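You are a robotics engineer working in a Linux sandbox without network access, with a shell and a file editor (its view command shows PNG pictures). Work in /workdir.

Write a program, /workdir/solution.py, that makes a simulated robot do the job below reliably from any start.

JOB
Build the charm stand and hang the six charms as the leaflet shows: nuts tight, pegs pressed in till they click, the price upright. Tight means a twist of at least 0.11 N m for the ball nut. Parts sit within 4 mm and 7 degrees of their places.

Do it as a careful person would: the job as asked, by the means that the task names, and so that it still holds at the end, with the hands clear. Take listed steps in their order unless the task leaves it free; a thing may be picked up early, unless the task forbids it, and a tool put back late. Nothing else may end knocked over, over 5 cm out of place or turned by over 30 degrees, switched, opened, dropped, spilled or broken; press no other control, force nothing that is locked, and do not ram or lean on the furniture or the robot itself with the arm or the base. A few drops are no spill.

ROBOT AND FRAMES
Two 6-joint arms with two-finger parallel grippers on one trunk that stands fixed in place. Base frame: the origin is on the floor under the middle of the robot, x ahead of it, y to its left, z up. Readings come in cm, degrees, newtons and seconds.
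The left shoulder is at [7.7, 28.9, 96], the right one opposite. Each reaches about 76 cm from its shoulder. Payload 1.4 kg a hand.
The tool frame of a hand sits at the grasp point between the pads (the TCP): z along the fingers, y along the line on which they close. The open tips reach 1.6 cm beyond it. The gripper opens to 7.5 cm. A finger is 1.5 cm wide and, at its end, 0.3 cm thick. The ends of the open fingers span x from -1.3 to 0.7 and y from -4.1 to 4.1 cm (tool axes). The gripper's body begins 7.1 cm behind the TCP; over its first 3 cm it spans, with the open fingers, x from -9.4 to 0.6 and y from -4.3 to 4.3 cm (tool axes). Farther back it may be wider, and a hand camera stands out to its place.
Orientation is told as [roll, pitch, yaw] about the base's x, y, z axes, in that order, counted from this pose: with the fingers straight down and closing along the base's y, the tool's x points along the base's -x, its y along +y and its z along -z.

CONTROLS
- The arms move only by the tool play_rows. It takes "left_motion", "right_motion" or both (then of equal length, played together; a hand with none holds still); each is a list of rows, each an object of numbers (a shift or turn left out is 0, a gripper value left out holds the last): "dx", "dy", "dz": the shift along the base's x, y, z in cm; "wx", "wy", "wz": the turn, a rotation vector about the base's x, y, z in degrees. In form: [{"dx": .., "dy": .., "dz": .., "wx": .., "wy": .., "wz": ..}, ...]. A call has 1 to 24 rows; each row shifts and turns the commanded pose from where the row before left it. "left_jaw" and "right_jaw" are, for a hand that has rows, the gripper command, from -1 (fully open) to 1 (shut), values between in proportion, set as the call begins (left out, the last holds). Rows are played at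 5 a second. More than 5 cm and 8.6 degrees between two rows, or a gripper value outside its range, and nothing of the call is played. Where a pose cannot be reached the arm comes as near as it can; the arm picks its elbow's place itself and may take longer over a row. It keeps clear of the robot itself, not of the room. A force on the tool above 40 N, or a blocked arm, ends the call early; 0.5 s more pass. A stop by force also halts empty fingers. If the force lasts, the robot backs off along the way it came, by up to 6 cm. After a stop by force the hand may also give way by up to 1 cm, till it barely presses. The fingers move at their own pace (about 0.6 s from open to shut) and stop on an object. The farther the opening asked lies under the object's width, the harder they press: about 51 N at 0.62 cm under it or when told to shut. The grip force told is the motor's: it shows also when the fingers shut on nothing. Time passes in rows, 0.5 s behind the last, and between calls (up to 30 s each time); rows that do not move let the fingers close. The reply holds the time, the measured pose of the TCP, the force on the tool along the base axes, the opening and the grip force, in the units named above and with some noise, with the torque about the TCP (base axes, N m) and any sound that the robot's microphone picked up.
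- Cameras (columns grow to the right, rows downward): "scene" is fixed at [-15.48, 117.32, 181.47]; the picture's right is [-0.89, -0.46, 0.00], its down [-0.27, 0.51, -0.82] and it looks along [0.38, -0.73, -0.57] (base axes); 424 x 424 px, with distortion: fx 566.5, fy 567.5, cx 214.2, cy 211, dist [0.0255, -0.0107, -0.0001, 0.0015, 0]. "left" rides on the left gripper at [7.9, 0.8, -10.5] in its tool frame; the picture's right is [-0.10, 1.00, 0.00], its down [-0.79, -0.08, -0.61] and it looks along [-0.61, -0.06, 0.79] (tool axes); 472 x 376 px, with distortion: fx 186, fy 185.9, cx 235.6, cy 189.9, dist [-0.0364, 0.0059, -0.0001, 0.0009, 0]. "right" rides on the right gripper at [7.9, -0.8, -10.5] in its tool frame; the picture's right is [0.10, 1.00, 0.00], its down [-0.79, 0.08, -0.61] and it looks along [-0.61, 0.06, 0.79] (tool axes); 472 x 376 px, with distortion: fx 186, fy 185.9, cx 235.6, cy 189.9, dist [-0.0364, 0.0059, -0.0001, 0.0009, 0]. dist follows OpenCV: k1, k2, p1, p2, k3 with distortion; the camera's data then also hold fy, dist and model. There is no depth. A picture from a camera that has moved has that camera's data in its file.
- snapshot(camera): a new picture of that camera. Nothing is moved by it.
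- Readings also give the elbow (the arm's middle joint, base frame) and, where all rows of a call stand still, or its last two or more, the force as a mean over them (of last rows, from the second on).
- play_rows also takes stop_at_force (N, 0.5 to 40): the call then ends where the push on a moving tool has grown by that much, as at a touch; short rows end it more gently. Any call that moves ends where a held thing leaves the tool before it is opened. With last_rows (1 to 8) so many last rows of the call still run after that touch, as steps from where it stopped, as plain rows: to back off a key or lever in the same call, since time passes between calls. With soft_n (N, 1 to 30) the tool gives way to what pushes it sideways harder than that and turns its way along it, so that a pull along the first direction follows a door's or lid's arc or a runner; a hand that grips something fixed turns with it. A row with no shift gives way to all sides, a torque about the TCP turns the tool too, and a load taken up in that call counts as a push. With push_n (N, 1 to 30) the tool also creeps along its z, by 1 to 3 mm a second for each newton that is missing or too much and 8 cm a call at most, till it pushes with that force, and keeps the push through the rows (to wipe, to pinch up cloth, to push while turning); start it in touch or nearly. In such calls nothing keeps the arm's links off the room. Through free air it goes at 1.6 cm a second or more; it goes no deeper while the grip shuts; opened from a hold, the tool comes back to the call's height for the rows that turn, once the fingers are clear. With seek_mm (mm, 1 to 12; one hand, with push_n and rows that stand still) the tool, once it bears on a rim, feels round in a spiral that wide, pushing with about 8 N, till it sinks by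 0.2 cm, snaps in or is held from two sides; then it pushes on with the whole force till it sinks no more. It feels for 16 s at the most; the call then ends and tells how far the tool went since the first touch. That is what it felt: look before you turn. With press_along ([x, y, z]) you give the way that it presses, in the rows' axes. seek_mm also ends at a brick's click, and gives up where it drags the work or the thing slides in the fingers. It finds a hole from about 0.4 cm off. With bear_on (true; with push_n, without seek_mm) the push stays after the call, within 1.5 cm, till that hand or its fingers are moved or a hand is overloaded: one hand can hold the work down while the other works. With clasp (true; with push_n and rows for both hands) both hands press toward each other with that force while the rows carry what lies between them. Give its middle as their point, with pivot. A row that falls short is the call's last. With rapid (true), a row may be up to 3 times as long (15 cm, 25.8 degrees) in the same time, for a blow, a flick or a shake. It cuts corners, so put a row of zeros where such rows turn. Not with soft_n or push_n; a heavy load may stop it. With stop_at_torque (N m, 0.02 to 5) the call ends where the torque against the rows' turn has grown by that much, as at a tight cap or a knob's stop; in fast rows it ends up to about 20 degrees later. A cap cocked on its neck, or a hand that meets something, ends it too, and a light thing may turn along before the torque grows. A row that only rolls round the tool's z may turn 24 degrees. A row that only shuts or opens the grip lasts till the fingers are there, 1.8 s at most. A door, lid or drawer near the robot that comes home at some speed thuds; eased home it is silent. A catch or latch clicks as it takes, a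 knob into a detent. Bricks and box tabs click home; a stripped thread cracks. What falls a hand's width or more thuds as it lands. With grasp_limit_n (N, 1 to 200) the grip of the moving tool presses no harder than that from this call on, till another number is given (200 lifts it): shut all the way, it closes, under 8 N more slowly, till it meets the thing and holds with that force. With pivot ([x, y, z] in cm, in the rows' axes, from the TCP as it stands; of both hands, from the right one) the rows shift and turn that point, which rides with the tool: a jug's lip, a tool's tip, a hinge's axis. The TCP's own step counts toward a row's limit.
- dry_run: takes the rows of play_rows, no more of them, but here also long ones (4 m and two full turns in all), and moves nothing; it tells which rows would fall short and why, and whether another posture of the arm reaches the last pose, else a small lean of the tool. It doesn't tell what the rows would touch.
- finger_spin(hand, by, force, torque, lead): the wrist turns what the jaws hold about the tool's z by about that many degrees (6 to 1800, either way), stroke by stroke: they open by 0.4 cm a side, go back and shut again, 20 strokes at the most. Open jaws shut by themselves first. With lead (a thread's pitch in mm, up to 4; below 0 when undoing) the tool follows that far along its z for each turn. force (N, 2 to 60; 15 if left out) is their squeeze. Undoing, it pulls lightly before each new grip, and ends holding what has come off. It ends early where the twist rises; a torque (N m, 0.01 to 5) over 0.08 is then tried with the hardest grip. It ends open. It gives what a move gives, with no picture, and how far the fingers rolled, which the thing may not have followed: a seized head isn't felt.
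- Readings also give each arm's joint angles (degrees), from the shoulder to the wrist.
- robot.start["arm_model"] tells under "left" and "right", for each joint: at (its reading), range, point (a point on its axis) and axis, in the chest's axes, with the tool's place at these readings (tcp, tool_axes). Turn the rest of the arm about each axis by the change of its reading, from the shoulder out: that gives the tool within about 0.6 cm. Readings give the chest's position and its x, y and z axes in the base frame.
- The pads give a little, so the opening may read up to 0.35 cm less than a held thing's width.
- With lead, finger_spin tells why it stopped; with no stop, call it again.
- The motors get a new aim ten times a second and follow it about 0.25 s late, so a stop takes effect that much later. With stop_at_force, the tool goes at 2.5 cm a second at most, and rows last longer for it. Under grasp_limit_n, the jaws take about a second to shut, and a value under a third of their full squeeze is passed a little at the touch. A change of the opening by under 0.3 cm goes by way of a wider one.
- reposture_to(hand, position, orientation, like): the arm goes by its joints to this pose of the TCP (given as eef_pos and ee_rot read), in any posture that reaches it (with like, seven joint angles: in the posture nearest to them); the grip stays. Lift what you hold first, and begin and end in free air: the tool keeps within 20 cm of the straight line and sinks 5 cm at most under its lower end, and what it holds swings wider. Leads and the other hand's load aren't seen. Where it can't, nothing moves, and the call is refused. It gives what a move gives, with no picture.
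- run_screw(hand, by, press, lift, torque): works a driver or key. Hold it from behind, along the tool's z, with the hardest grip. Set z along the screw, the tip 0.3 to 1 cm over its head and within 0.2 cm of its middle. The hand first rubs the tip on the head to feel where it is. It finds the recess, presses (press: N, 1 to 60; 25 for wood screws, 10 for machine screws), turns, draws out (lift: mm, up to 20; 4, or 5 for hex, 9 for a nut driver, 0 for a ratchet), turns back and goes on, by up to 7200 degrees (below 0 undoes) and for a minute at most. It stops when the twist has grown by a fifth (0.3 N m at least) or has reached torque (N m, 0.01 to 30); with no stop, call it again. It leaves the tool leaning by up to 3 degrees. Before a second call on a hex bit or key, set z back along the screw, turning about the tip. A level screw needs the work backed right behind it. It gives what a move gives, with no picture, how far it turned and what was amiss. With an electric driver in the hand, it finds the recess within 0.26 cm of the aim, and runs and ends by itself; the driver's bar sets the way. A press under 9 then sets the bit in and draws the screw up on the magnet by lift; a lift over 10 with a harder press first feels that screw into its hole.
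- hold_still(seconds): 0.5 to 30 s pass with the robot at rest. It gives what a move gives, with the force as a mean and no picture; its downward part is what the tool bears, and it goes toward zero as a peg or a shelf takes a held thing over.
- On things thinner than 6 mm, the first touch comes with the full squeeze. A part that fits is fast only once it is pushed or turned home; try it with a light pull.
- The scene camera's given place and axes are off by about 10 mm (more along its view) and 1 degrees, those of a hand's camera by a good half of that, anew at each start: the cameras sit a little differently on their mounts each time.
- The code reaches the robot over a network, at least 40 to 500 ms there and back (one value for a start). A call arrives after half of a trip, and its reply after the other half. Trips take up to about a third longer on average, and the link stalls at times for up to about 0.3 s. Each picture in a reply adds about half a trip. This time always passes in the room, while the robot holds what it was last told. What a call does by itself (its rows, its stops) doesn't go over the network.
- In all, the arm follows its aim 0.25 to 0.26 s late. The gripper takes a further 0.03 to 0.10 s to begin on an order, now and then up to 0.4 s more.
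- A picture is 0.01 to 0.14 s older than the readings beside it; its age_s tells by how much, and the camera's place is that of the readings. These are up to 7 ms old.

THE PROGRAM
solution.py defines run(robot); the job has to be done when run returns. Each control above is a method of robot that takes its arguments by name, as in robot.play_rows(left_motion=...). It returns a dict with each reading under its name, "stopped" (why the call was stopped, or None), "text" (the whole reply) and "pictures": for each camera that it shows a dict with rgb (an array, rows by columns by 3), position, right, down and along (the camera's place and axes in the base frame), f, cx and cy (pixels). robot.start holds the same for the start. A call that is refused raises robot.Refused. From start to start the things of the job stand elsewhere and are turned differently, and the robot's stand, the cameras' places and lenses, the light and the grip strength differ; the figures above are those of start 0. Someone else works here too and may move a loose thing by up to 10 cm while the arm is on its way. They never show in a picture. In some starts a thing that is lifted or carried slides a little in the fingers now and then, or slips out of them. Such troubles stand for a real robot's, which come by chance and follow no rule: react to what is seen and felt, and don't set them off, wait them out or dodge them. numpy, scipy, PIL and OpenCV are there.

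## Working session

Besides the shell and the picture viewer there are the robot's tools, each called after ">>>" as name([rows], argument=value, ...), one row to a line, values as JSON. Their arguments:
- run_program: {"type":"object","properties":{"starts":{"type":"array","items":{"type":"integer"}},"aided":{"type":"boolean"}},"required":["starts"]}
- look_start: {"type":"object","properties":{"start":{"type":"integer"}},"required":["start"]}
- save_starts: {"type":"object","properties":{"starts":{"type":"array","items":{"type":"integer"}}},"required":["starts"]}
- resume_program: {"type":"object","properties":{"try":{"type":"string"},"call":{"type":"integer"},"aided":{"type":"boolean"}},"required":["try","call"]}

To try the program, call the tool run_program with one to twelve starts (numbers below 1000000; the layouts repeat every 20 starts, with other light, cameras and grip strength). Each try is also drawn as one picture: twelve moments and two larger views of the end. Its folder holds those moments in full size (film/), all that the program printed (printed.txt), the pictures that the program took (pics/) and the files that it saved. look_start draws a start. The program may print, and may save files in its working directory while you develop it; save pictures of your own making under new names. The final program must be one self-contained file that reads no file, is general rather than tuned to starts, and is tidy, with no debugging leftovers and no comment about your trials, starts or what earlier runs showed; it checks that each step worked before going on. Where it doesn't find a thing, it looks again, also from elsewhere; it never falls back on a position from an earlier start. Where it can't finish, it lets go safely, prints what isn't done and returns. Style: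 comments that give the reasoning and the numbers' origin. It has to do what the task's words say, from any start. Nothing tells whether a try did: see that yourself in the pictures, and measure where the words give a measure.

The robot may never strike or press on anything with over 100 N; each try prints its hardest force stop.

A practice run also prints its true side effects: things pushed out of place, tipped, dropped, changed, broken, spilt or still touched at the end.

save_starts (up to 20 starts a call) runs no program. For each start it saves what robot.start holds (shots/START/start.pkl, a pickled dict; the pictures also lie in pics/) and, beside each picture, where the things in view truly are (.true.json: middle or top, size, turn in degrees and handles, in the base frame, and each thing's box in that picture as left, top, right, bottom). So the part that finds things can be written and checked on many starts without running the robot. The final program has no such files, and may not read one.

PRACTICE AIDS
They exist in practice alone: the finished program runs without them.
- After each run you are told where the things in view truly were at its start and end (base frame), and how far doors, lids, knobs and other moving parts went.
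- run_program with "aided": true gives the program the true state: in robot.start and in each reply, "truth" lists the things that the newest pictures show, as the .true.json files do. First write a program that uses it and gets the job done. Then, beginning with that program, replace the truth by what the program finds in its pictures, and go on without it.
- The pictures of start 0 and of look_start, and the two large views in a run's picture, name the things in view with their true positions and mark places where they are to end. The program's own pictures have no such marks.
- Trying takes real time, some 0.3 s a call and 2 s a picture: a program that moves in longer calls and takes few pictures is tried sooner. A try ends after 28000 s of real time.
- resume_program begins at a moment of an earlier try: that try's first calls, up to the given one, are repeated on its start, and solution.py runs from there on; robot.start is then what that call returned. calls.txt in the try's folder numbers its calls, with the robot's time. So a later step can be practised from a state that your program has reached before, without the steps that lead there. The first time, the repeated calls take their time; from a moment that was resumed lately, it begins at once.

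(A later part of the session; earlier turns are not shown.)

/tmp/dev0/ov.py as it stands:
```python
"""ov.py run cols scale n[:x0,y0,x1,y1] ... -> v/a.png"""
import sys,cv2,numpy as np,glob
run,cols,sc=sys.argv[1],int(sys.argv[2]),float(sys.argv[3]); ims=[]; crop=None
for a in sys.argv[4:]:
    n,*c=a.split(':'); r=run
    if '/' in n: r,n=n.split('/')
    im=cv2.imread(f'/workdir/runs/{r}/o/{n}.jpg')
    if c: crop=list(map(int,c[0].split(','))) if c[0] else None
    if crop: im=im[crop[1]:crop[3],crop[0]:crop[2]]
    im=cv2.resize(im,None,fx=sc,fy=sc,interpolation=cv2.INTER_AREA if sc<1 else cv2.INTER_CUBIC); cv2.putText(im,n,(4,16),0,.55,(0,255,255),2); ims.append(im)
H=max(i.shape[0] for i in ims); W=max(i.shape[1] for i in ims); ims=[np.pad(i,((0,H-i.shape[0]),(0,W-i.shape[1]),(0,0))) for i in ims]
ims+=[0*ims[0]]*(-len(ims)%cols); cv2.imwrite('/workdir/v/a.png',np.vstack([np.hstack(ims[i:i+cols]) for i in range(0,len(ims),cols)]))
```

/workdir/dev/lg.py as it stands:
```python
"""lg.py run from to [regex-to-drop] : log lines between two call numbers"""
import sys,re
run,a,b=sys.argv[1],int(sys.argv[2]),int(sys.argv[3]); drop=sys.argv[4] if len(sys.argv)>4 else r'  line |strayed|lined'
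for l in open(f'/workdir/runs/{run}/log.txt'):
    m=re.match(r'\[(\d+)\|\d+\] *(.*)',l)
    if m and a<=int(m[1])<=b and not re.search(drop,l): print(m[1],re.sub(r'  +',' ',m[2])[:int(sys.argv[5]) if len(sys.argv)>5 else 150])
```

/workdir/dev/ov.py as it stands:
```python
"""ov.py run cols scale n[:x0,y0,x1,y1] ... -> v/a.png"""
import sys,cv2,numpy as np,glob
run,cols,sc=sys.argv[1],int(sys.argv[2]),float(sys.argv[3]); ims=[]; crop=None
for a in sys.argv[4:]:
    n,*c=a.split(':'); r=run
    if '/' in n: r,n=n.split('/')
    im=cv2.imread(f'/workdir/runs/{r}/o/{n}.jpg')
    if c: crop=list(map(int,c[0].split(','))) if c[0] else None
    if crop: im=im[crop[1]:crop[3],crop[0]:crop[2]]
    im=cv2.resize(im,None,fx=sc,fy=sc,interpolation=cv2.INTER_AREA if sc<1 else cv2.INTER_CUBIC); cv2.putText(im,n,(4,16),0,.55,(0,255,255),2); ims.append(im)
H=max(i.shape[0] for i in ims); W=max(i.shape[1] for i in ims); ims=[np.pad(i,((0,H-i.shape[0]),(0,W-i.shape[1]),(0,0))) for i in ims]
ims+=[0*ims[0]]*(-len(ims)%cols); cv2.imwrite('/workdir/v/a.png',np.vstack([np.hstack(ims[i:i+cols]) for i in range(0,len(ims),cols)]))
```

```bash
cd /workdir; for r in 63 76; do echo == $r; grep -E "STEP|torque grew|stopped|blocked" runs/038_start$r/log.txt | sed -n '/STEP left nut on/,/STEP price/p' | cut -c1-150 | head -12;  grep right runs/038_start$r/trace.txt | awk -F'[][|]' '$2>=140 && $2<=500' | grep -v "right 0" | cut -c1-130 | head -14; done
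```

```text
== 63
[273|406] STEP left nut on
[317|464] STEP left nut tight
[465|878]   !! play_rows stopped in row 4 (left hand): the torque grew by the amount asked; the commanded pose is now the measured one
[472|890]   !! play_rows stopped in row 7 (left hand): the torque grew by the amount asked; the commanded pose is now the measured one
[480|899] STEP right nut on
[575|1049] STEP right nut tight
[611|1078] STEP draw
[629|1103] STEP price
[235|357] right 14 aim [ 28.27 -34.65 103.47] miss [-0.02  0.02  0.05] dq [ 0.05  0.01 -0.13  0.13  0.08  0.18] q [-17. -18. 107. 
[241|371] right 15 aim [ 63.14 -22.89  96.11] miss [0.01 0.11 0.04] dq [ 0.19  0.12 -0.31  0.21  0.26  0.02] q [ 8. 43. 56. 40. 91
[254|386] right 11 aim [ 57.38 -12.3  107.88] miss [ 0.1   0.1  -0.16] dq [ 0.14  0.6  -0.78  0.38  0.27  0.13] q [ 13.  37.  44. 
[286|434] right 12 aim [40.54  9.22 97.7 ] miss [-0.02 -0.06 -0.22] dq [ 0.15  0.04 -0.01  0.49  0.59 -0.03] q [ 42.  17. 115. -21
[318|469] right 14 aim [ 64.3  -13.12  81.89] miss [-0.16 -0.01  0.13] dq [ 0.07 -0.46  0.41  0.18  0.09 -0.16] q [ 16.  50.  99. 
[320|471] right 3 aim [ 65.97 -12.88  81.4 ] miss [-0.15 -0.05  0.13] dq [-0.01 -0.47  0.43  0.21  0.01 -0.01] q [ 15.  53.  93. -
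[322|473] right 3 aim [ 67.74 -12.19  80.75] miss [-0.07 -0.04  0.12] dq [ 0.02 -0.31  0.4  -0.18  0.07 -0.22] q [ 15.  58.  86. -
[479|899] right 5 aim [ 64.61 -13.68  82.11] miss [ 0.37 -0.03  0.88] dq [-0.05 -0.55 -0.14 -0.63  0.25  0.17] q [ 14.  50.  98. -
[482|909] right 14 aim [45.72 13.78 78.37] miss [0.46 0.13 1.36] dq [-0.15 -1.46  0.51 -0.81  0.38  0.2 ] q [48. 52. 85. -6. 93.  
[484|911] right 3 aim [46.85 15.15 77.3 ] miss [0.46 0.21 1.35] dq [-0.13 -1.44  0.78 -1.36  0.28  0.14] q [48. 57. 78. -5. 93.  3
[486|914] right 4 aim [47.92 16.32 76.06] miss [0.32 0.1  1.1 ] dq [-0.09 -1.48  1.48 -1.81  0.31  0.19] q [48. 62. 72. -4. 93.  3
[487|915] right 2 aim [47.91 16.3  76.04] miss [0.36 0.18 1.12] dq [-0.09 -1.25  0.81 -1.19  0.24  0.15] q [48. 62. 71. -3. 93.  2
[488|916] right 2 aim [47.91 16.3  76.03] miss [0.39 0.16 1.13] dq [-0.08 -1.25  0.79 -1.18  0.38  0.17] q [48. 62. 71. -3. 93.  3
[493|923] right 5 aim [46.24 14.32 79.73] miss [0.28 0.12 0.86] dq [-0.13 -0.9   0.43 -0.84 -0.04 -0.07] q [48. 52. 84. -7. 93.  3
== 76
[206|367] STEP left nut on
[239|420] STEP left nut tight
[373|828]   !! play_rows stopped in row 15 (left hand): the torque grew by the amount asked; the commanded pose is now the measured one
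[411|942]   !! play_rows stopped in row 4 (left hand): the torque grew by the amount asked; the commanded pose is now the measured one
[419|952] STEP right nut on
[472|1049] STEP right nut tight
[472|1049] STEP draw
[472|1049] STEP price
[146|263] right 3 aim [ 62.56 -15.37  83.84] miss [ 0.05 -0.02  0.05] dq [ 0.   -0.05 -0.15  0.25  0.08 -0.15] q [ 17.  46. 110. -
[152|271] right 5 aim [ 58.86 -16.02  85.23] miss [-0.26  0.17 -0.69] dq [0.41 0.66 0.09 0.09 0.54 0.06] q [ 18.  40. 121. -55. 10
[156|284] right 20 aim [39.21  3.22 80.76] miss [-0.09  0.14 -0.25] dq [ 0.16  0.84 -1.    0.58 -0.05  0.21] q [ 49.  57.  60.  59
[158|286] right 3 aim [38.88  3.13 78.57] miss [-0.21 -0.16 -0.29] dq [ 0.1  -0.08  0.88 -0.49  0.1   0.1 ] q [ 49.  57.  65.  54.
[160|288] right 3 aim [38.94  3.13 76.59] miss [0.14 0.12 0.13] dq [ 0.   -0.1  -0.13 -0.19  0.1   0.  ] q [ 49.  59.  65.  51.  9
[162|292] right 4 aim [39.14  3.25 80.22] miss [-0.05 -0.13 -0.26] dq [-0.05  0.27  0.11  0.    0.01 -0.1 ] q [ 48.  56.  63.  56.
[164|298] right 18 aim [ 35.4   -4.34 100.4 ] miss [ 0.09 -0.11 -0.26] dq [-0.1   0.12  0.11 -0.02  0.52 -0.19] q [18. 19. 97. 45.
[174|316] right 5 aim [ 36.21  -8.34 101.64] miss [ 0.02 -0.14 -0.07] dq [-0.2  -0.09  0.2  -0.03  0.17 -0.07] q [ 12.  22.  89.  
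[176|321] right 15 aim [ 27.97 -35.55 104.75] miss [-0.15 -0.15  0.1 ] dq [-0.79 -0.1  -0.17  0.42 -0.51 -0.62] q [-21. -24. 109. 
[179|332] right 16 aim [ 67.78 -23.68 102.32] miss [-0.15 -0.   -0.12] dq [-0.   -0.13  0.19  0.42  0.07  0.04] q [ -4.  43.  59. 
[189|347] right 10 aim [ 59.41  -5.05 110.54] miss [-0.07  0.02  0.27] dq [ 0.09 -0.72  0.89 -0.7   0.25  0.09] q [ 17.  41.  39. 
[221|401] right 8 aim [ 60.55   1.5  100.39] miss [ 0.02 -0.15 -0.69] dq [-0.12  0.45  0.16  0.26  0.1   0.06] q [ 23.  38.  80.  
[241|430] right 14 aim [ 58.94 -15.81  85.95] miss [-0.09  0.45  0.3 ] dq [ 0.25 -0.65  0.08  0.59 -0.82 -0.15] q [ 18.  43. 124. 
[243|433] right 3 aim [ 60.98 -15.81  85.67] miss [-0.15  0.24  0.14] dq [ 0.33 -0.06  0.35 -0.72  0.18  0.08] q [ 17.  46. 119. -
```

```bash
cd /workdir; for r in 60 61 62 63 66 71 73 76 79; do echo == $r; grep -E "PECK rail|FAILED bridge|sunk|STEP rail|DONE rail" runs/038_start$r/log.txt | sed -n '/STEP rail/,/DONE rail/p' | sed 's/\[(.*//' | cut -c1-100 | head -26; done
```

```text
== 60
== 61
[73|109] STEP rail
[111|181] PECK rail 0 [ True] [-0.  0. -0.] [ 0.07  0.19 -1.61] 
[121|194] PECK rail 0 [ True] [ 0.01  0.01 -0.01] [ 0.02  0.03 -1.08] 
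[125|199]   sunk [0.17 0.03]
[130|204] DONE rail 193 s cpu 32
== 62
[91|163] STEP rail
[131|246] PECK rail 0 [ True] [ 0.01 -0.02 -0.  ] [ 0.06  0.13 -0.97] 
[141|262] PECK rail 0 [ True] [ 0.01  0.01 -0.  ] [-0.    0.03 -1.15] 
[145|267]   sunk [0.11 0.13]
[150|274] DONE rail 192 s cpu 28
== 63
[101|158] STEP rail
[147|249] PECK rail 0 [False] [ 0.01 -0.   -0.  ] [-0.1  -0.04  0.08] 
[156|260] PECK rail 1 [False] [-0.1   0.09  0.05] [-0.16  0.15  0.09] 
[165|270] PECK rail 2 [False] [ 0.08 -0.05  0.04] [ 0.18 -0.02  0.05] 
[176|283] PECK rail 3 [False] [-0.13  0.12  0.06] [-0.05  0.09  0.07] 
[186|294] PECK rail 4 [False] [ 0.05 -0.03  0.04] [-0.03 -0.1   0.08] 
[197|307] PECK rail 5 [False] [-0.18  0.16  0.07] [-0.21  0.21  0.09] 
[207|319] PECK rail 6 [False] [ 0.14 -0.11  0.03] [ 0.05 -0.19  0.09] 
[216|329] PECK rail 7 [False] [ 0.18 -0.15  0.03] [ 0.16 -0.29  0.08] 
[226|341] PECK rail 8 [False] [-0.15  0.15  0.06] [-0.16  0.08  0.12] 
[226|341] FAILED bridge ('rail',) it doesn't go in bridge>enter
[253|382] PECK rail 0 [ True] [ 0.01 -0.01  0.  ] [-0.05  0.02 -1.17] 
[264|396] PECK rail 0 [ True] [ 0.01  0.01 -0.  ] [ 0.01 -0.1  -1.06] 
[268|401]   sunk [0.22 0.44]
[273|406] DONE rail 454 s cpu 33
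== 66
[84|136] STEP rail
[118|207] PECK rail 0 [ True] [-0.01  0.01  0.  ] [-0.1  -0.07 -0.89] 
[128|221] PECK rail 0 [ True] [-0. -0. -0.] [-0.02  0.   -1.16] 
[132|226]   sunk [0.13 0.13]
[137|230] DONE rail 178 s cpu 31
== 71
[100|150] STEP rail
[143|235] PECK rail 0 [False] [-0. -0. -0.] [-0.16 -0.15  0.08] 
[152|244] PECK rail 1 [False] [ 0.02 -0.07  0.04] [-0.07  0.02  0.09] 
[158|252] PECK rail 2 [False] [-0.08  0.16  0.05] [-0.16 -0.02  0.1 ] 
[164|259] PECK rail 3 [False] [ 0.04 -0.09  0.04] [-0.19 -0.18  0.09] 
[172|268] PECK rail 4 [False] [-0.09  0.22  0.06] [-0.24  0.11  0.11] 
[179|276] PECK rail 5 [False] [-0.   -0.01  0.05] [0.05 0.05 0.11] 
[187|285] PECK rail 6 [False] [ 0.11 -0.24  0.03] [ 0.05 -0.43  0.09] 
[198|298] PECK rail 7 [False] [-0.11  0.24  0.07] [-0.16  0.18  0.12] 
[205|306] PECK rail 8 [False] [-0.02 -0.    0.05] [-0.02 -0.07  0.09] 
[205|306] FAILED bridge ('rail',) it doesn't go in bridge>enter
[231|344] PECK rail 0 [ True] [ 0.   -0.01  0.  ] [ 0.12  0.15 -1.42] 
[246|361] PECK rail 0 [ True] [ 0.02  0.01 -0.01] [-0.02 -0.08 -1.24] 
[250|366]   sunk [0.19 0.12]
[255|370] DONE rail 393 s cpu 34
== 73
[76|114] STEP rail
[114|188] PECK rail 0 [False] [-0.01  0.03  0.01] [-0.14  0.07  0.04] 
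[122|196] PECK rail 1 [False] [-0.04  0.09  0.03] [-0.09  0.2   0.03] 
[127|202] PECK rail 2 [ True] [-0.01  0.02  0.02] [-0.02  0.04 -1.45] 
[138|214] PECK rail 0 [ True] [ 0. -0. -0.] [-0.19  0.21 -1.18] 
[142|219]   sunk [-1.04  0.08]
[147|223] FAILED bridge ('rail',) it hasn't stayed bridge>sink>let_go
[162|250] FAILED bridge ('rail',) the rail is lost find
[175|270] FAILED bridge ('rail',) the rail is lost find
[188|290] FAILED bridge ('rail',) the rail is lost find
[201|309] FAILED bridge ('rail',) the rail is lost find
== 76
[154|271] STEP rail
[188|342] PECK rail 0 [ True] [-0.  0. -0.] [-0.05 -0.05 -0.94] 
[197|356] PECK rail 0 [ True] [0. 0. 0.] [ 0.02 -0.   -0.92] 
[201|361]   sunk [0.11 0.18]
[206|367] DONE rail 156 s cpu 33
== 79
[132|216] STEP rail
[135|228] FAILED bridge ('rail',) it has been moved bridge>fetch>pick>reach_in>check
[180|313] PECK rail 0 [ True] [ 0.01 -0.01  0.  ] [ 0.07 -0.   -0.92] 
[195|335] PECK rail 0 [False] [ 0.01  0.01 -0.  ] [-0.05  0.13  0.07] 
[205|348] PECK rail 1 [False] [-0.11 -0.05  0.05] [-0.33 -0.27  0.1 ] 
[217|364] PECK rail 2 [False] [0.09 0.02 0.03] [0.23 0.17 0.04] 
[228|378] PECK rail 3 [False] [-0.04 -0.03  0.05] [-0.17 -0.09  0.02] 
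[237|390] PECK rail 4 [False] [0.12 0.06 0.03] [0.14 0.18 0.03] 
[247|404] PECK rail 5 [False] [-0.17 -0.06  0.05] [-0.21 -0.01  0.07] 
[256|416] PECK rail 6 [False] [-0.21 -0.07  0.05] [-0.33  0.01  0.08] 
[267|430] PECK rail 7 [False] [0.09 0.05 0.03] [ 0.06 -0.05  0.05] 
[277|443] PECK rail 8 [False] [-0.24 -0.11  0.06] [-0.39 -0.16  0.06] 
[277|443] FAILED bridge ('rail',) it doesn't go in bridge>enter
[286|456] FAILED bridge ('rail',) no free way bridge>hover>bring>travel>route
[293|466] FAILED bridge ('rail',) no free way bridge>hover>bring>travel>route
[300|480] FAILED bridge ('rail',) no free way bridge>hover>bring>travel>route
```

```bash
cd /workdir; python3 dev/lg.py 038_start63 125 158 'strayed| line ' 140 | head -30; python3 dev/lg.py 038_start63 236 254 'strayed| line ' 140; python3 dev/lg.py 038_start71 130 144 'strayed| line ' 140;  python3 dev/lg.py 038_start79 180 196 'strayed| line ' 140; python3 dev/lg.py 038_start73 127 147 'strayed| line ' 200
```

```text
125 clasp rail left 2.34 of 2.4
128 LOOK 49 left rail:0.79/43 butterfly:0.22/9 house:0.43/7
129 !! play_rows the right forearm leant on something, up to 9 N
133 LOOK 50 left rail:0.95/42
135 LOOK 51 right rail:0.89/45
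137 LOOK 52 left rail:1.00/43
138 LOOK 53 right rail:0.56/45
140 lined [-0.02 -0.06 0.68] [0.12 0.05 0.06] elbow 61.85
145 LOOK 54 left rail:0.98/43
146 LOOK 55 right rail:0.53/45
147 PECK rail 0 [False] [ 0.01 -0. -0. ] [-0.1 -0.04 0.08] [(63.3, 1.2, 93.0, -73.0, 89)]
149 lined [-0.09 0.04 0.78] [0.12 0.06 0.07] elbow 62.17
154 LOOK 56 left rail:0.98/43
155 LOOK 57 right rail:0.56/45
156 PECK rail 1 [False] [-0.1 0.09 0.05] [-0.16 0.15 0.09] [(63.2, 1.4, 93.0, -72.0, 90)]
158 lined [ 0.15 -0.09 0.93] [0.13 0.07 0.07] elbow 60.52
236 surprise rail 6.13 16.29 4.71
236 LOOK 74 left header:0.51/41 peg2:0.57/14 peg3:0.50/14 peg4:0.33/15 rail:0.64/45 flower:0.33/6
237 LOOK 75 right price:0.45/11 peg5:0.53/15 rail:0.88/33 house:0.57/7
240 LOOK 76 left rail:0.98/42
242 surprise rail 2.23 8.06 4.31
242 LOOK 77 right rail:0.67/49
244 LOOK 78 left rail:0.94/47
245 LOOK 79 right rail:0.84/56
249 lined [0.02 0.03 0.34] [0.12 0.07 0.08] elbow 61.17
252 LOOK 80 left rail:0.93/43
253 LOOK 81 right rail:0.96/54
253 PECK rail 0 [ True] [ 0.01 -0.01 0. ] [-0.05 0.02 -1.17] [(63.8, 1.7, 92.4, -73.0, 87)]
131 LOOK 46 left rail:0.98/46 butterfly:0.50/20
133 LOOK 47 right header:0.00/7 rail:0.96/57
135 LOOK 48 left rail:0.96/47 butterfly:0.47/19
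136 LOOK 49 right header:0.00/6 rail:0.77/57
138 lined [0.03 0.08 0.56] [0.06 0.06 0.04] elbow 65.85
141 LOOK 50 left rail:0.96/47
142 LOOK 51 right header:0.00/6 rail:0.81/57
143 PECK rail 0 [False] [-0. -0. -0.] [-0.16 -0.15 0.08] [(64.7, -3.7, 93.7, -86.0, 90)]
180 LOOK 68 right rail:0.61/79
180 PECK rail 0 [ True] [ 0.01 -0.01 0. ] [ 0.07 -0. -0.92] [(60.6, 3.7, 92.7, -79.0, 89)]
183 LOOK 69 left rail:0.95/43
184 LOOK 70 right rail:0.56/71
188 lined [0.02 0.02 0.34] [0.11 0.07 0.07] elbow 83.42
193 LOOK 71 left rail:1.00/43
194 LOOK 72 right rail:0.69/88
195 PECK rail 0 [False] [ 0.01 0.01 -0. ] [-0.05 0.13 0.07] [(60.5, 4.0, 90.9, -79.0, 90)]
127 LOOK 44 right rail:0.95/100 post0:0.07/14
127 PECK rail 2 [ True] [-0.01 0.02 0.02] [-0.02 0.04 -1.45] [(57.8, -10.9, 92.1, -96.0, 89)]
130 LOOK 45 left rail:0.96/49
131 LOOK 46 right rail:0.92/115
134 lined [-0.02 -0.06 0.38] [0.08 0.05 0.06] elbow 79.53
137 LOOK 47 left rail:1.00/49
138 LOOK 48 right plinth:0.49/71 rail:0.94/115 post0:0.45/38
138 PECK rail 0 [ True] [ 0. -0. -0.] [-0.19 0.21 -1.18] [(57.6, -10.7, 90.7, -96.0, 89)]
141 LOOK 49 left rail:0.98/49
142 LOOK 50 right plinth:0.60/77 rail:0.94/121 post0:0.39/33
142 sunk [-1.04 0.08]
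146 LOOK 51 left pegrack:0.30/10 rail:0.16/96
147 LOOK 52 right rail:0.11/148 post0:0.22/41
147 PLACED rail 244 0.13 [ 0.05 0.03 -0.06] [0.03 0.07 0.21] [(57.3, -9.9, 87.8, -94.0, 91)] [(55.7, -10.5, 74.9, -96.0, 0)]
147 FAILED bridge ('rail',) it hasn't stayed bridge>sink>let_go
```

```bash
cd /workdir; python3 dev/ov.py 038_start63 3 0.53 54 55 81 038_start71/51 038_start79/72 038_start73/44 038_start73/48 038_start73/50 038_start73/52
```

```text
(no output)
```

View /workdir/v/a.png

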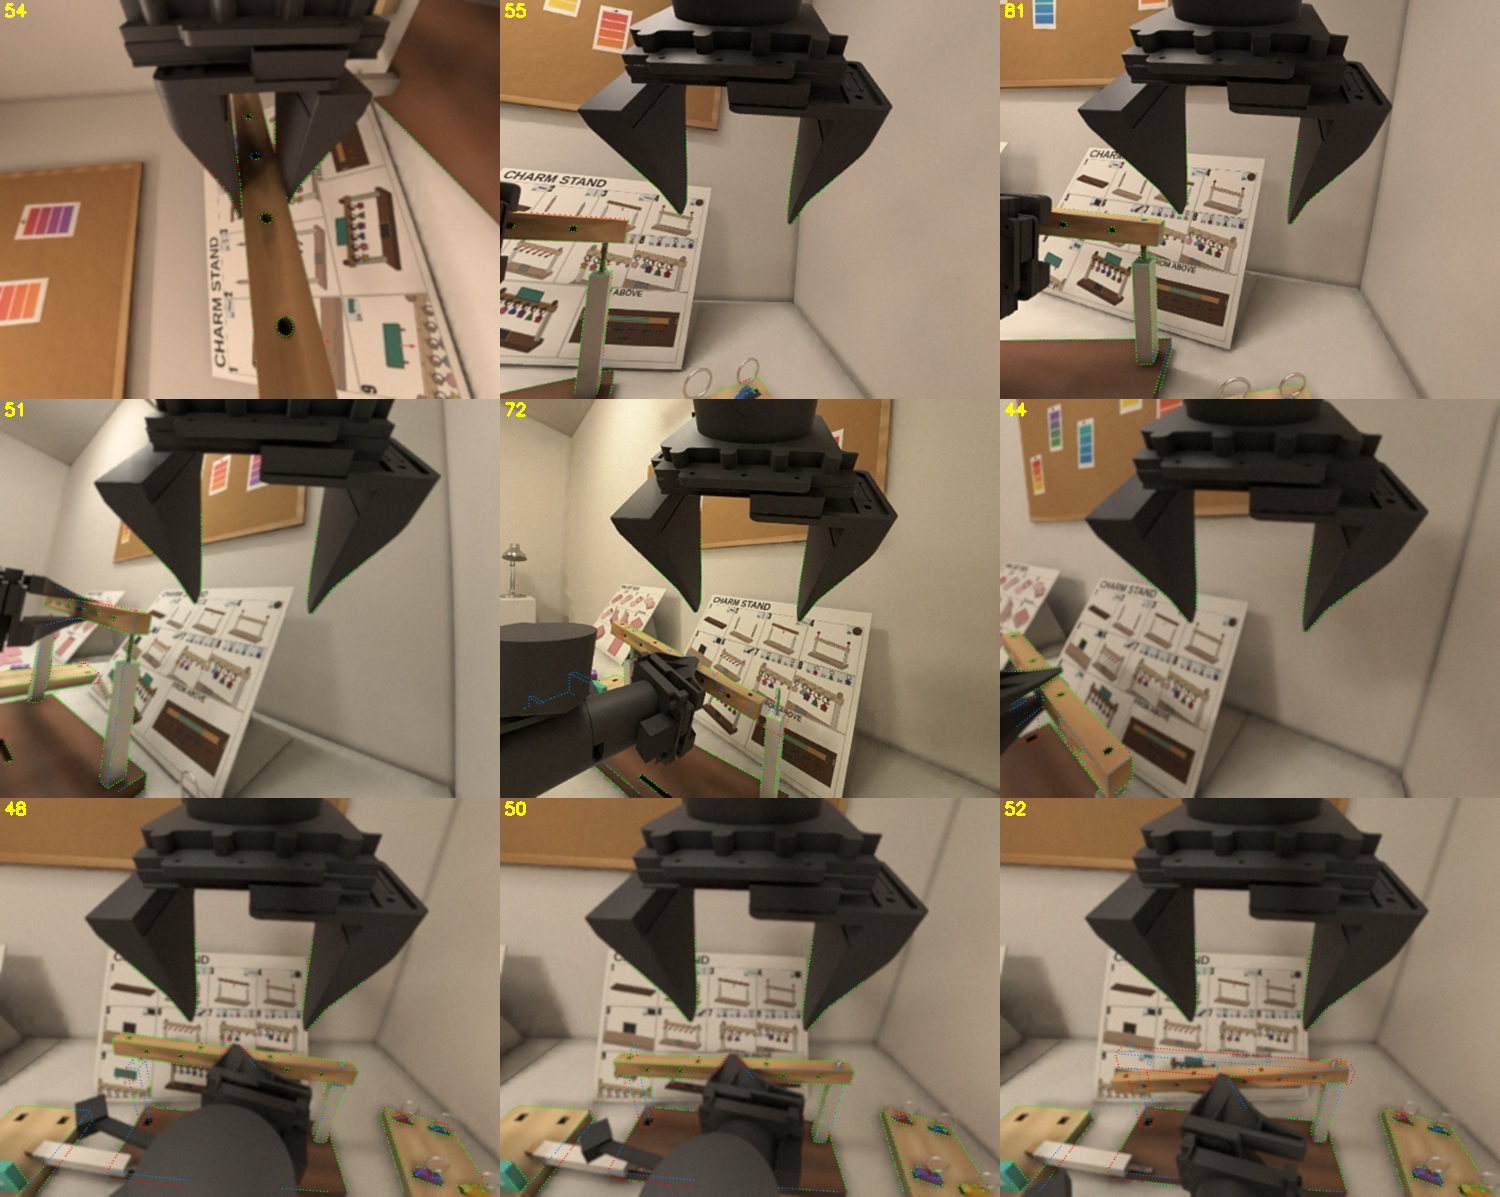

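```bash
cd /workdir; python3 dev/lg.py 038_start73 14 114 'strayed| line |lined|search|survey' 175 | grep -v "LOOK [0-9]* [a-z]* *$" | head -70
```

```text
15 CHECK post 0 107 0.98
16 at grip [0.01 0.07 0.05] [-0.07 0. -0.04]
17 clasp post 0 left 1.71 of 1.8
19 LOOK 7 left post0:0.98/105
19 PICKED post 0 105 0.98 3.2
20 !! play_rows stopped in row 12 (left hand): the held thing left the tool; the commanded pose is now the measured one
21 FAILED install ('post 0',) stopped in row 12 (left hand): the held thing left the tool; the commanded pose is now the measured one install>hover>bring>travel>glide>play
26 LOOK 9 right star:0.30/10 flower:0.56/9 house:0.57/7
29 LOOK 10 left star:0.50/6
30 LOOK 11 right peg0:0.41/17 peg1:0.56/18 peg2:0.53/17 peg3:0.50/18 peg4:0.56/18 peg5:0.41/17 charmrack:0.51/104 house:0.57/7
32 LOOK 12 left post0:0.41/76
32 SHOWS post 0 plinth 76 0.41
32 DONE left post 57 s cpu 12
32 CHECKPOINT left_post call 32
32 STEP draw
32 DONE draw 0 s cpu 12
32 CHECKPOINT draw call 32
32 STEP right post
32 PLAN post 1 right [-0.79 0. 12.05] [ 0.98 0. -0.17] NoneType
36 CHECK post 1 124 0.98
38 surprise kit rack 21.44 27.68 3.84
38 CHECK post 1 127 0.99
40 at grip [0.15 0.02 0.05] [-0.05 -0.33 -0.81]
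41 clasp post 1 right 1.71 of 1.8
43 LOOK 15 right post1:0.99/93
43 PICKED post 1 93 0.99 3.36
45 LOOK 16 right post1:0.99/115
47 LOOK 17 left post1:0.95/56 star:0.57/14
49 LOOK 18 left post1:0.98/49 house:0.50/10
50 LOOK 19 right post1:1.00/110
59 LOOK 20 left post1:0.88/52 butterfly:0.56/16
60 LOOK 21 right post1:0.97/114
61 PECK post 1 0 [False] [ 0.02 -0.01 -0.01] [ 1.23 -0.21 0.26] [(53.1, 8.5, 77.0, 86.0, 93), (57.2, -24.8, 84.6, -96.0, 5)]
66 LOOK 22 left post1:0.96/51
67 LOOK 23 right post1:0.98/114
67 PECK post 1 1 [ True] [-0.19 0.02 0.2 ] [-0.16 0.06 -0.29] [(53.1, 8.5, 77.0, 86.0, 93), (56.3, -24.6, 84.0, -96.0, 2)]
70 LOOK 24 left post1:0.98/44
71 LOOK 25 right post1:1.00/114
71 sunk [0.16]
75 LOOK 26 left house:0.50/10
76 PLACED post 1 182 0.98 [-0.02 -0.03 0.1 ] [ 0.11 -0.06 1.19] [(53.1, 8.5, 77.0, 86.0, 93), (56.4, -24.9, 82.9, -96.0, 0)] [(55.7, -10.5, 74.9, -96.0, 0)]
76 DONE right post 131 s cpu 18
76 CHECKPOINT right_post call 76
76 STEP rail
76 PLAN rail right [0. 3.42 2.2 ] [ 0. -0. -1.] Grip
80 surprise peg rack 3.04 9.15 11.59
80 CHECK rail 101 1.0
82 CHECK rail 80 0.91
83 at grip [-0.04 -0.13 -0.02] [ 0.54 -0.78 -0.31]
84 clasp rail right 1.77 of 1.8
86 LOOK 30 right rail:1.00/43
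86 PICKED rail 43 1.0 3.69
86 PLAN rail right [-0.01 3.65 2.27] [-0. 0.04 -1. ] Grip
88 LOOK 31 right price:0.38/16 rail:0.70/44 post0:0.46/50
88 lenient route 0.06
91 LOOK 32 left rail:0.80/93 post0:0.47/40
91 CHECK rail 93 0.8
93 LOOK 33 left rail:0.76/91 post0:0.49/41
93 CHECK rail 91 0.76
94 at grip [-0.08 -0. 0.01] [ 0.15 -0.13 -0.06]
95 clasp rail left 2.34 of 2.4
98 LOOK 34 left rail:0.98/47 charmrack:0.58/19 post0:0.41/51
101 LOOK 35 left rail:0.94/49
103 LOOK 36 right rail:0.91/99 post0:0.33/21
105 LOOK 37 left rail:1.00/49
106 LOOK 38 right rail:0.88/98 post0:0.08/12
112 LOOK 39 left rail:0.96/49
113 LOOK 40 right rail:0.96/98 post0:0.18/17
114 PECK rail 0 [False] [-0.01 0.03 0.01] [-0.14 0.07 0.04] [(57.7, -10.8, 93.6, -96.0, 90)]
```

```bash
cd /workdir; ls -d runs/* | wc -l; grep -l "left the tool" runs/*/log.txt; grep -H "left the tool" runs/*/log.txt | grep '!!' | cut -c1-120; echo; for d in runs/03[0-8]*; do echo -n "$(basename $d):$(grep -c PICKED $d/log.txt) "; done; echo; grep -H -E "slipped|slid in|hasn't stayed" runs/03*/log.txt | cut -c1-160; ls runs/038_start73; head -c 1500 runs/038_start73/printed.txt
```

```text
95
runs/030_start2/log.txt
runs/033_start23/log.txt
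runs/038_start73/log.txt
runs/030_start2/log.txt:[1138|1682]   !! play_rows stopped in row 19 (right hand): the held thing left the tool; the com
runs/033_start23/log.txt:[617|849]   !! play_rows heard: thud | stopped in row 21 (right hand): the held thing left the 
runs/033_start23/log.txt:[959|1418]   !! play_rows stopped in row 24 (left hand): the held thing left the tool; the comm
runs/038_start73/log.txt:[20|34]   !! play_rows stopped in row 12 (left hand): the held thing left the tool; the command

030_start1:0 030_start13:0 030_start2:0 030_start7:0 031_start2:0 032_start7:0 033_start20:6 033_start21:13 033_start22:7 033_start23:16 033_start26:9 033_start27:8 033_start28:8 033_start29:7 033_start31:2 033_start33:3 033_start34:16 033_start37:3 034_start20:0 035_start20:0 036_start20:0 037_start40:0 037_start41:0 037_start42:0 037_start43:0 037_start44:0 037_start45:0 037_start46:0 037_start52:0 037_start54:0 037_start56:0 038_start60:2 038_start61:7 038_start62:17 038_start63:5 038_start66:5 038_start67:2 038_start69:2 038_start71:5 038_start72:2 038_start73:3 038_start76:8 038_start79:3 
runs/038_start73/log.txt:[147|223] FAILED bridge ('rail',) it hasn't stayed bridge>sink>let_go
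calls.txt
ck_draw.pkl
ck_left_post.pkl
ck_right_post.pkl
ck_survey.pkl
film
film.png
log.txt
o
printed.txt
solution.py
trace.txt
```

```bash
cd /workdir; grep -E "STEP|PLAN|clasp|at grip|PICKED|FAILED|GAVE|SHOWS|PECK|sunk|PLACED|DRAWN" runs/038_start63/log.txt | sed -n '/STEP right nut tight/,$p' | cut -c1-170 | head -40;  grep -E "STEP|PLAN|clasp|at grip|PICKED|FAILED|GAVE|SHOWS|PECK|sunk|PLACED|DRAWN" runs/038_start71/log.txt | sed -n '/STEP right nut tight/,$p' | cut -c1-170 | head -40
```

```text
[575|1049] STEP right nut tight
[575|1049] FAILED tighten ('nut 1',) out of reach tighten>sweep
[582|1053] FAILED tighten ('nut 1',) out of reach tighten>sweep
[589|1059] FAILED tighten ('nut 1',) out of reach tighten>sweep
[597|1068] FAILED tighten ('nut 1',) out of reach tighten>sweep
[604|1073] FAILED tighten ('nut 1',) out of reach tighten>sweep
[611|1078] GAVE UP right nut tight Failed('out of reach')
[611|1078] STEP draw
[617|1092]   at grip [-0.06  0.03  0.1 ] [-0.06 -0.1   0.25]
[629|1103] DRAWN kit rack [50.9  28.48] 7.32 [48.43 27.63] 13.32 [49.09 27.68] 12.18 []
[629|1103] STEP price
[629|1103] PLAN price left [-0.37  0.    3.63] [ 0.77  0.   -0.64] NoneType
[634|1114]   at grip [-0.09 -0.1   0.04] [0.19 0.03 0.28]
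[635|1116]   clasp price left 5.88 of 6.0
[637|1118]   PICKED price 83 0.94 3.45
[654|1143] PECK price 0 [False] [-0.01 -0.   -0.  ] [ 0.2  -0.01 -0.02] [(59.0, -0.7, 81.6, -70.0, 5)]
[661|1150] PECK price 1 [ True] [ 0.08 -0.02 -0.03] [ 0.03  0.06 -0.62] [(58.2, -0.3, 77.9, -71.0, 7)]
[661|1150] FAILED slot_in ('price',) out of reach slot_in>move>straight
[670|1163] FAILED slot_in ('price',) out of reach slot_in>hover>bring>travel
[677|1168] FAILED slot_in ('price',) out of reach slot_in>hover>bring>travel
[684|1175] FAILED slot_in ('price',) out of reach slot_in>hover>bring>travel
[692|1187] FAILED slot_in ('price',) out of reach slot_in>hover>bring>travel
[699|1192] GAVE UP price NoWay('out of reach')
[564|1017] STEP right nut tight
[564|1017] FAILED tighten ('nut 1',) out of reach tighten>sweep
[571|1021] FAILED tighten ('nut 1',) out of reach tighten>sweep
[578|1026] FAILED tighten ('nut 1',) out of reach tighten>sweep
[586|1034] FAILED tighten ('nut 1',) out of reach tighten>sweep
[593|1038] FAILED tighten ('nut 1',) out of reach tighten>sweep
[600|1043] GAVE UP right nut tight Failed('out of reach')
[600|1043] STEP draw
[605|1054]   at grip [-0.06 -0.06  0.01] [ 0.04 -0.08 -0.19]
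[617|1067] DRAWN kit rack [58.7 26.6] -0.68 [55.71 23.64] 20.32 [55.96 23.29] 19.12 []
[617|1067] STEP price
[617|1067] PLAN price left [-0.37  0.    3.63] [ 0.77  0.   -0.64] NoneType
[623|1074]   at grip [ 0.1   0.04 -0.  ] [ 0.16  0.24 -0.22]
[624|1076]   clasp price left 5.9 of 6.0
[626|1078]   PICKED price 71 1.0 3.57
[638|1095] PECK price 0 [ True] [ 0.01 -0.   -0.  ] [ 0.01  0.02 -0.49] [(59.9, -3.1, 78.0, -85.0, 6)]
[643|1102]   sunk [1.11 0.9 ]
[647|1108]   sunk [1.11 0.87]
[648|1112] FAILED slot_in ('price',) it sticks slot_in>sink
[674|1149] PECK price 0 [ True] [0. 0. 0.] [ 0.02  0.12 -0.68] [(59.9, -3.3, 77.9, -86.0, 8)]
[679|1157]   sunk [1.1  0.91]
[683|1162]   sunk [1.1  0.87]
[684|1166] FAILED slot_in ('price',) it sticks slot_in>sink
[712|1208] PECK price 0 [ True] [-0.01  0.    0.  ] [ 0.05 -0.   -0.56] [(60.0, -3.4, 77.9, -84.0, 6)]
[717|1215]   sunk [1.11 0.91]
[721|1220]   sunk [1.1  0.85]
[722|1224] FAILED slot_in ('price',) it sticks slot_in>sink
[732|1239] FAILED slot_in ('price',) out of reach slot_in>hover>bring>travel
[739|1243] FAILED slot_in ('price',) out of reach slot_in>hover>bring>travel
[746|1248] GAVE UP price NoWay('out of reach')
```

```bash
cd /workdir; grep -B6 -A3 "left the tool" runs/030_start2/log.txt | cut -c1-170 | head -14; grep -B5 -A2 "left the tool; the" runs/033_start23/log.txt | grep -v "  line" | cut -c1-200 | head -40; grep -H "thud" runs/*/log.txt | cut -c1-120; grep -H "surprise" runs/03[38]*/log.txt | grep -E "post|price|header|nut|star|flower|cloud|butterfly|tree|house" | cut -c1-90 | awk -F: '{print $1}' | uniq -c
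```

```text
[1134|1669]    strayed? peg rack 0.08 0.27 (12.796235498941943, 16.842601837688232)
[1134|1669] LOOK 239 right plinth:0.09/70 kitrack:0.39/18 pegrack:0.00/97 peg1:0.04/56 peg2:0.15/40 peg3:0.07/29 peg4:0.47/17 peg5:0.06/16 cloud:0.17/6
[1137|1677]    surprise plinth 13.76 18.39 8.01
[1137|1677]    surprise kit rack 6.75 11.48 4.27
[1137|1677]    strayed? peg rack 0.02 0.13 (5.199657320143689, 4.940782976178938)
[1137|1677] LOOK 240 right pegrack:0.00/42 peg0:0.16/25 peg1:0.05/21 peg5:0.05/19 nut1:0.17/18
[1138|1682]   !! play_rows stopped in row 19 (right hand): the held thing left the tool; the commanded pose is now the measured one
[1139|1683] FAILED press_peg (Seat(base='rail', local=array([[ 1. ,  0. ,  0. , -0.9],
       [ 0. ,  1. ,  0. ,  6.9],
       [ 0. ,  0. ,  1. ,  1.3],
       [ 0. ,  0. ,  0. ,  1. ]]), out=array([-1., -0., -0.]), depth=1.15, tips=[array([1.15, 0.  , 0.  ])], mouths=[('rail', (-0.9, 6.8999999999999995, 1.3))]),) stopped
  File "/workdir/dev/built.py", line 1203, in glide
    self.play({hand: commands for hand, (commands, _) in leads.items()}, still, **options)
    ~~~~~~~~~^^^^^^^^^^^^^^^^^^^^^^^^^^^^^^^^^^^^^^^^^^^^^^^^^^^^^^^^^^^^^^^^^^^^^^^^^^^^^
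[616|844]    surprise star 6.05 16.01 6.01
[616|844]    strayed? plinth 0.33 0.17 (13.446423272695112, 19.410665610302352)
[616|844] LOOK 207 right plinth:0.00/15 post1:0.51/37 rail:0.00/12 star:0.81/67 cloud:0.27/11
[616|844]   PICKED star 67 0.81
[616|844] PLAN star right [0.35 0.04 0.28] [ 0.96  0.01 -0.27] [ 35.01 -10.56 103.32]
[617|849]   !! play_rows heard: thud | stopped in row 21 (right hand): the held thing left the tool; the commanded pose is now the measured one
[618|850] FAILED hang ('star',) stopped in row 21 (right hand): the held thing left the tool; the commanded pose is now the measured one ^^^^^^^^^^^^^^^^^^^^^^^^^^^^^^^^^^^^^^^^^^^^
  File "/workdir/dev/built.py", line 1227, in glide
    self.play({hand: commands for hand, (commands, _) in leads.items()}, still, **options)
    ~~~~~~~~~^^^^^^^^^^^^^^^^^^^^^^^^^^^^^^^^^^^^^^^^^^^^^^^^^^^^^^^^^^^^^^^^^^^^^^^^^^^^^
  File "/workdir/dev/built.py", line 1161, in play
    raise Failed(stopped or "the arm falls short")
built.Failed: stopped in row 21 (right hand): the held thing left the tool; the commanded pose is now the measured one

[622|853]    strayed? plinth 0.18 0.28 (12.425643701826584, 24.560456736746293)
--
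[957|1404] PLACED house 71 0.0 [ 0. -0.  0.] [-0.01 -0.   -0.  ] [(66.0, -8.6, 77.1, -79.0, 0)] [(62.6, 14.0, 74.9, 106.0, 0)]
[957|1404] DONE house 90 s cpu 172
[957|1404] CHECKPOINT house call 957
[957|1404] STEP header
[957|1404] PLAN header left [ 0.   -4.73  3.72] [-0.    0.64 -0.77] [50.25 -5.25 84.36]
[959|1418]   !! play_rows stopped in row 24 (left hand): the held thing left the tool; the commanded pose is now the measured one
[960|1419] FAILED crown (Seat(base='rail', local=array([[1. , 0. , 0. , 0. ],
       [0. , 1. , 0. , 0. ],
       [0. , 0. , 1. , 2.4],
       [0. , 0. , 0. , 1. ]]), out=array([0., 0., 1.]), depth=1.5, tips=[(0, 4.6, -1.5), (0, -4.6, -1.5)], mouths=[('rail', (0, 4.6, 2.4)), ('rail', (0, -4.6, 2.4))]),) stopped in row 24 (left hand): 
  File "/workdir/dev/built.py", line 1227, in glide
    self.play({hand: commands for hand, (commands, _) in leads.items()}, still, **options)
    ~~~~~~~~~^^^^^^^^^^^^^^^^^^^^^^^^^^^^^^^^^^^^^^^^^^^^^^^^^^^^^^^^^^^^^^^^^^^^^^^^^^^^^
  File "/workdir/dev/built.py", line 1161, in play
    raise Failed(stopped or "the arm falls short")
built.Failed: stopped in row 24 (left hand): the held thing left the tool; the commanded pose is now the measured one

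[965|1423]    strayed? plinth 0.64 0.09 (9.356686195472506, 12.001521773611964)
runs/030_start2/log.txt:[1636|2349]   !! play_rows heard: thud
runs/033_start21/log.txt:[307|555]   !! play_rows heard: thud
runs/033_start21/log.txt:[549|1028]   !! play_rows heard: thud
runs/033_start23/log.txt:[617|849]   !! play_rows heard: thud | stopped in row 21 (right hand): the held thing left the 
runs/033_start23/log.txt:[654|902]   !! play_rows heard: thud
runs/033_start23/log.txt:[784|1125]   !! play_rows heard: thud
runs/033_start23/log.txt:[808|1176]   !! play_rows heard: thud, thud, thud, thud
runs/033_start23/log.txt:[872|1280]   !! play_rows heard: thud
runs/033_start23/log.txt:[954|1402]   !! play_rows heard: thud
runs/033_start23/log.txt:[1028|1553]   !! play_rows heard: thud
runs/033_start27/log.txt:[1113|2131]   !! play_rows heard: thud, thud, thud
runs/033_start34/log.txt:[479|832]   !! play_rows heard: thud
runs/033_start34/log.txt:[481|838]   !! play_rows heard: thud
runs/038_start71/log.txt:[521|954]   !! play_rows heard: thud, thud
runs/038_start72/log.txt:[152|264]   !! play_rows heard: thud
runs/038_start76/log.txt:[1314|2228]   !! play_rows heard: thud, thud, thud, thud
      6 runs/033_start20/log.txt
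     31 runs/033_start21/log.txt
    108 runs/033_start22/log.txt
     27 runs/033_start23/log.txt
     74 runs/033_start26/log.txt
     37 runs/033_start27/log.txt
      6 runs/033_start28/log.txt
     25 runs/033_start29/log.txt
     59 runs/033_start31/log.txt
      3 runs/033_start33/log.txt
     19 runs/033_start34/log.txt
     12 runs/033_start37/log.txt
      9 runs/038_start61/log.txt
     19 runs/038_start62/log.txt
      3 runs/038_start63/log.txt
     31 runs/038_start66/log.txt
      5 runs/038_start67/log.txt
      4 runs/038_start69/log.txt
      8 runs/038_start71/log.txt
      3 runs/038_start72/log.txt
      2 runs/038_start73/log.txt
     62 runs/038_start76/log.txt
      4 runs/038_start79/log.txt
```

View /workdir/runs/038_start73/film.png

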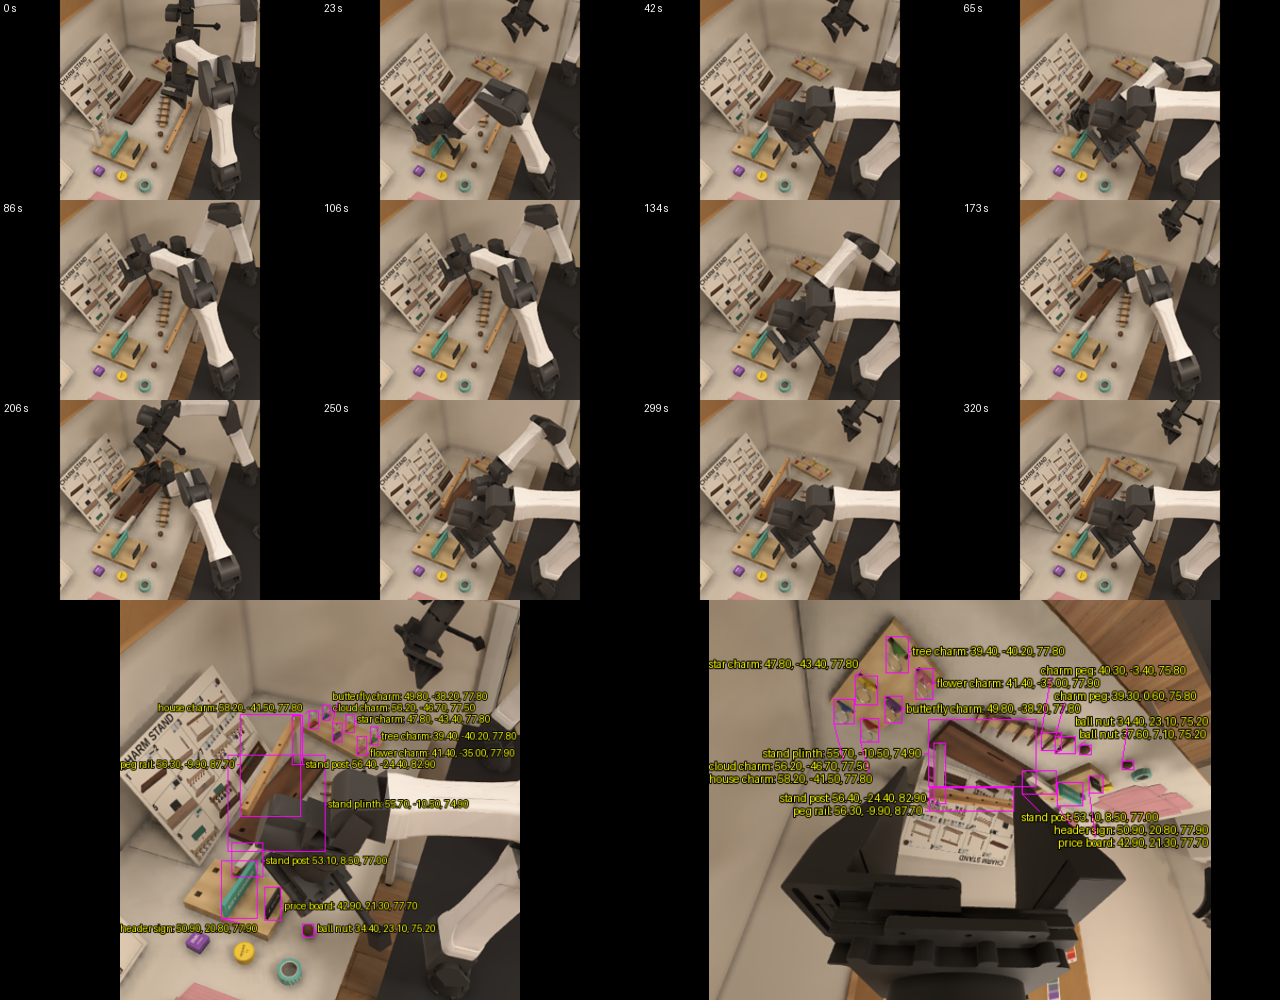

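```bash
cd /workdir; python3 dev/lg.py 038_start71 626 648 'strayed' 175; awk -F'[][|]' '$2>=636 && $2<=646' runs/038_start71/trace.txt | cut -c1-170; grep -E "PECK price|sunk|STEP price|PLAN price" runs/038_start{61,62,66,76}/log.txt | grep -A5 "STEP price" | cut -c1-170
```

```text
626 LOOK 186 left price:1.00/71 header:0.45/51
626 PICKED price 71 1.0 3.57
628 surprise plinth 17.27 22.08 5.94
628 LOOK 187 left price:1.00/67 house:0.47/19
630 LOOK 188 right price:1.00/8 pegrack:0.47/19 peg0:0.55/20 peg2:0.52/23
632 LOOK 189 left price:0.89/56 house:0.47/19
633 LOOK 190 right peg0:0.29/17 peg1:0.47/19
633 line [-0.05 0.13 0. ] [-0.66]
634 line [0.04 0. 0. ] [0.38]
634 lined [ 0.26 -0.17 0.88] [0.05 0.04 0.04] elbow 38.48
637 LOOK 191 left price:0.89/27 house:0.53/19
638 LOOK 192 right peg0:0.08/13 peg2:0.59/22 house:0.42/12
638 PECK price 0 [ True] [ 0.01 -0. -0. ] [ 0.01 0.02 -0.49] [(59.9, -3.1, 78.0, -85.0, 6)]
642 LOOK 193 left price:0.95/40 nut0:0.53/17
643 LOOK 194 right peg0:0.40/15 house:0.42/12
643 sunk [1.11 0.9 ]
646 LOOK 195 left price:0.95/38 nut0:0.47/17 house:0.50/20
647 LOOK 196 right peg0:0.36/14 house:0.50/12
647 sunk [1.11 0.87]
648 FAILED slot_in ('price',) it sticks slot_in>sink
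[639|1097] left 4 aim [59.72 -3.98 78.62] miss [0.17 0.71 0.18] dq [-0.41  0.1  -0.73  1.28  0.74 -0.17] q [ 38.  77.  33.  34. 123.  27.] w 5.9
[640|1100] left 10 aim [59.7  -3.61 77.99] miss [0.07 0.45 0.95] dq [ 0.19 -0.72 -0.47  1.38  2.04 -0.98] q [ 38.  70.  48.  22. 120.  28.] w 5.9
runs/038_start61/log.txt:[130|204] STEP price
runs/038_start61/log.txt:[130|204] PLAN price left [-0.36  0.    3.69] [ 0.64  0.   -0.77] NoneType
runs/038_start61/log.txt:[154|243] PECK price 0 [ True] [ 0.01 -0.   -0.01] [ 0.    0.23 -0.71] [(51.3, -3.5, 77.9, -91.0, 8)]
runs/038_start61/log.txt:[159|251]   sunk [ 0.06 -0.01]
runs/038_start62/log.txt:[41|72]   sunk [0.06]
runs/038_start62/log.txt:[86|157]   sunk [0.18]
--
runs/038_start62/log.txt:[169|306] STEP price
runs/038_start62/log.txt:[169|306] PLAN price left [-0.37  0.    3.63] [ 0.77  0.   -0.64] NoneType
runs/038_start62/log.txt:[192|350] PECK price 0 [False] [ 0.02 -0.01 -0.  ] [-0.31 -0.14  0.  ] [(55.1, -4.5, 79.0, -86.0, 4)]
runs/038_start62/log.txt:[200|360] PECK price 1 [ True] [ 0.07 -0.03 -0.01] [ 0.04  0.22 -0.53] [(55.4, -4.2, 78.0, -88.0, 7)]
runs/038_start62/log.txt:[205|369]   sunk [ 0.03 -0.01]
runs/038_start66/log.txt:[36|56]   sunk [0.11]
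--
runs/038_start66/log.txt:[137|230] STEP price
runs/038_start66/log.txt:[137|230] PLAN price left [-0.36  0.    3.69] [ 0.64  0.   -0.77] NoneType
runs/038_start66/log.txt:[159|269] PECK price 0 [ True] [ 0.02 -0.   -0.01] [ 0.08  0.16 -0.46] [(52.5, -5.2, 78.0, -86.0, 5)]
runs/038_start66/log.txt:[164|276]   sunk [0.04 0.  ]
runs/038_start76/log.txt:[86|156]   sunk [0.26]
runs/038_start76/log.txt:[149|265]   sunk [0.11]
--
runs/038_start76/log.txt:[472|1049] STEP price
runs/038_start76/log.txt:[472|1049] PLAN price left [-0.37  0.    3.63] [ 0.77  0.   -0.64] NoneType
runs/038_start76/log.txt:[494|1086] PECK price 0 [ True] [ 0.01 -0.   -0.  ] [-0.04  0.13 -0.65] [(57.7, -1.2, 77.9, -86.0, 7)]
runs/038_start76/log.txt:[499|1094]   sunk [0.08 0.  ]
```

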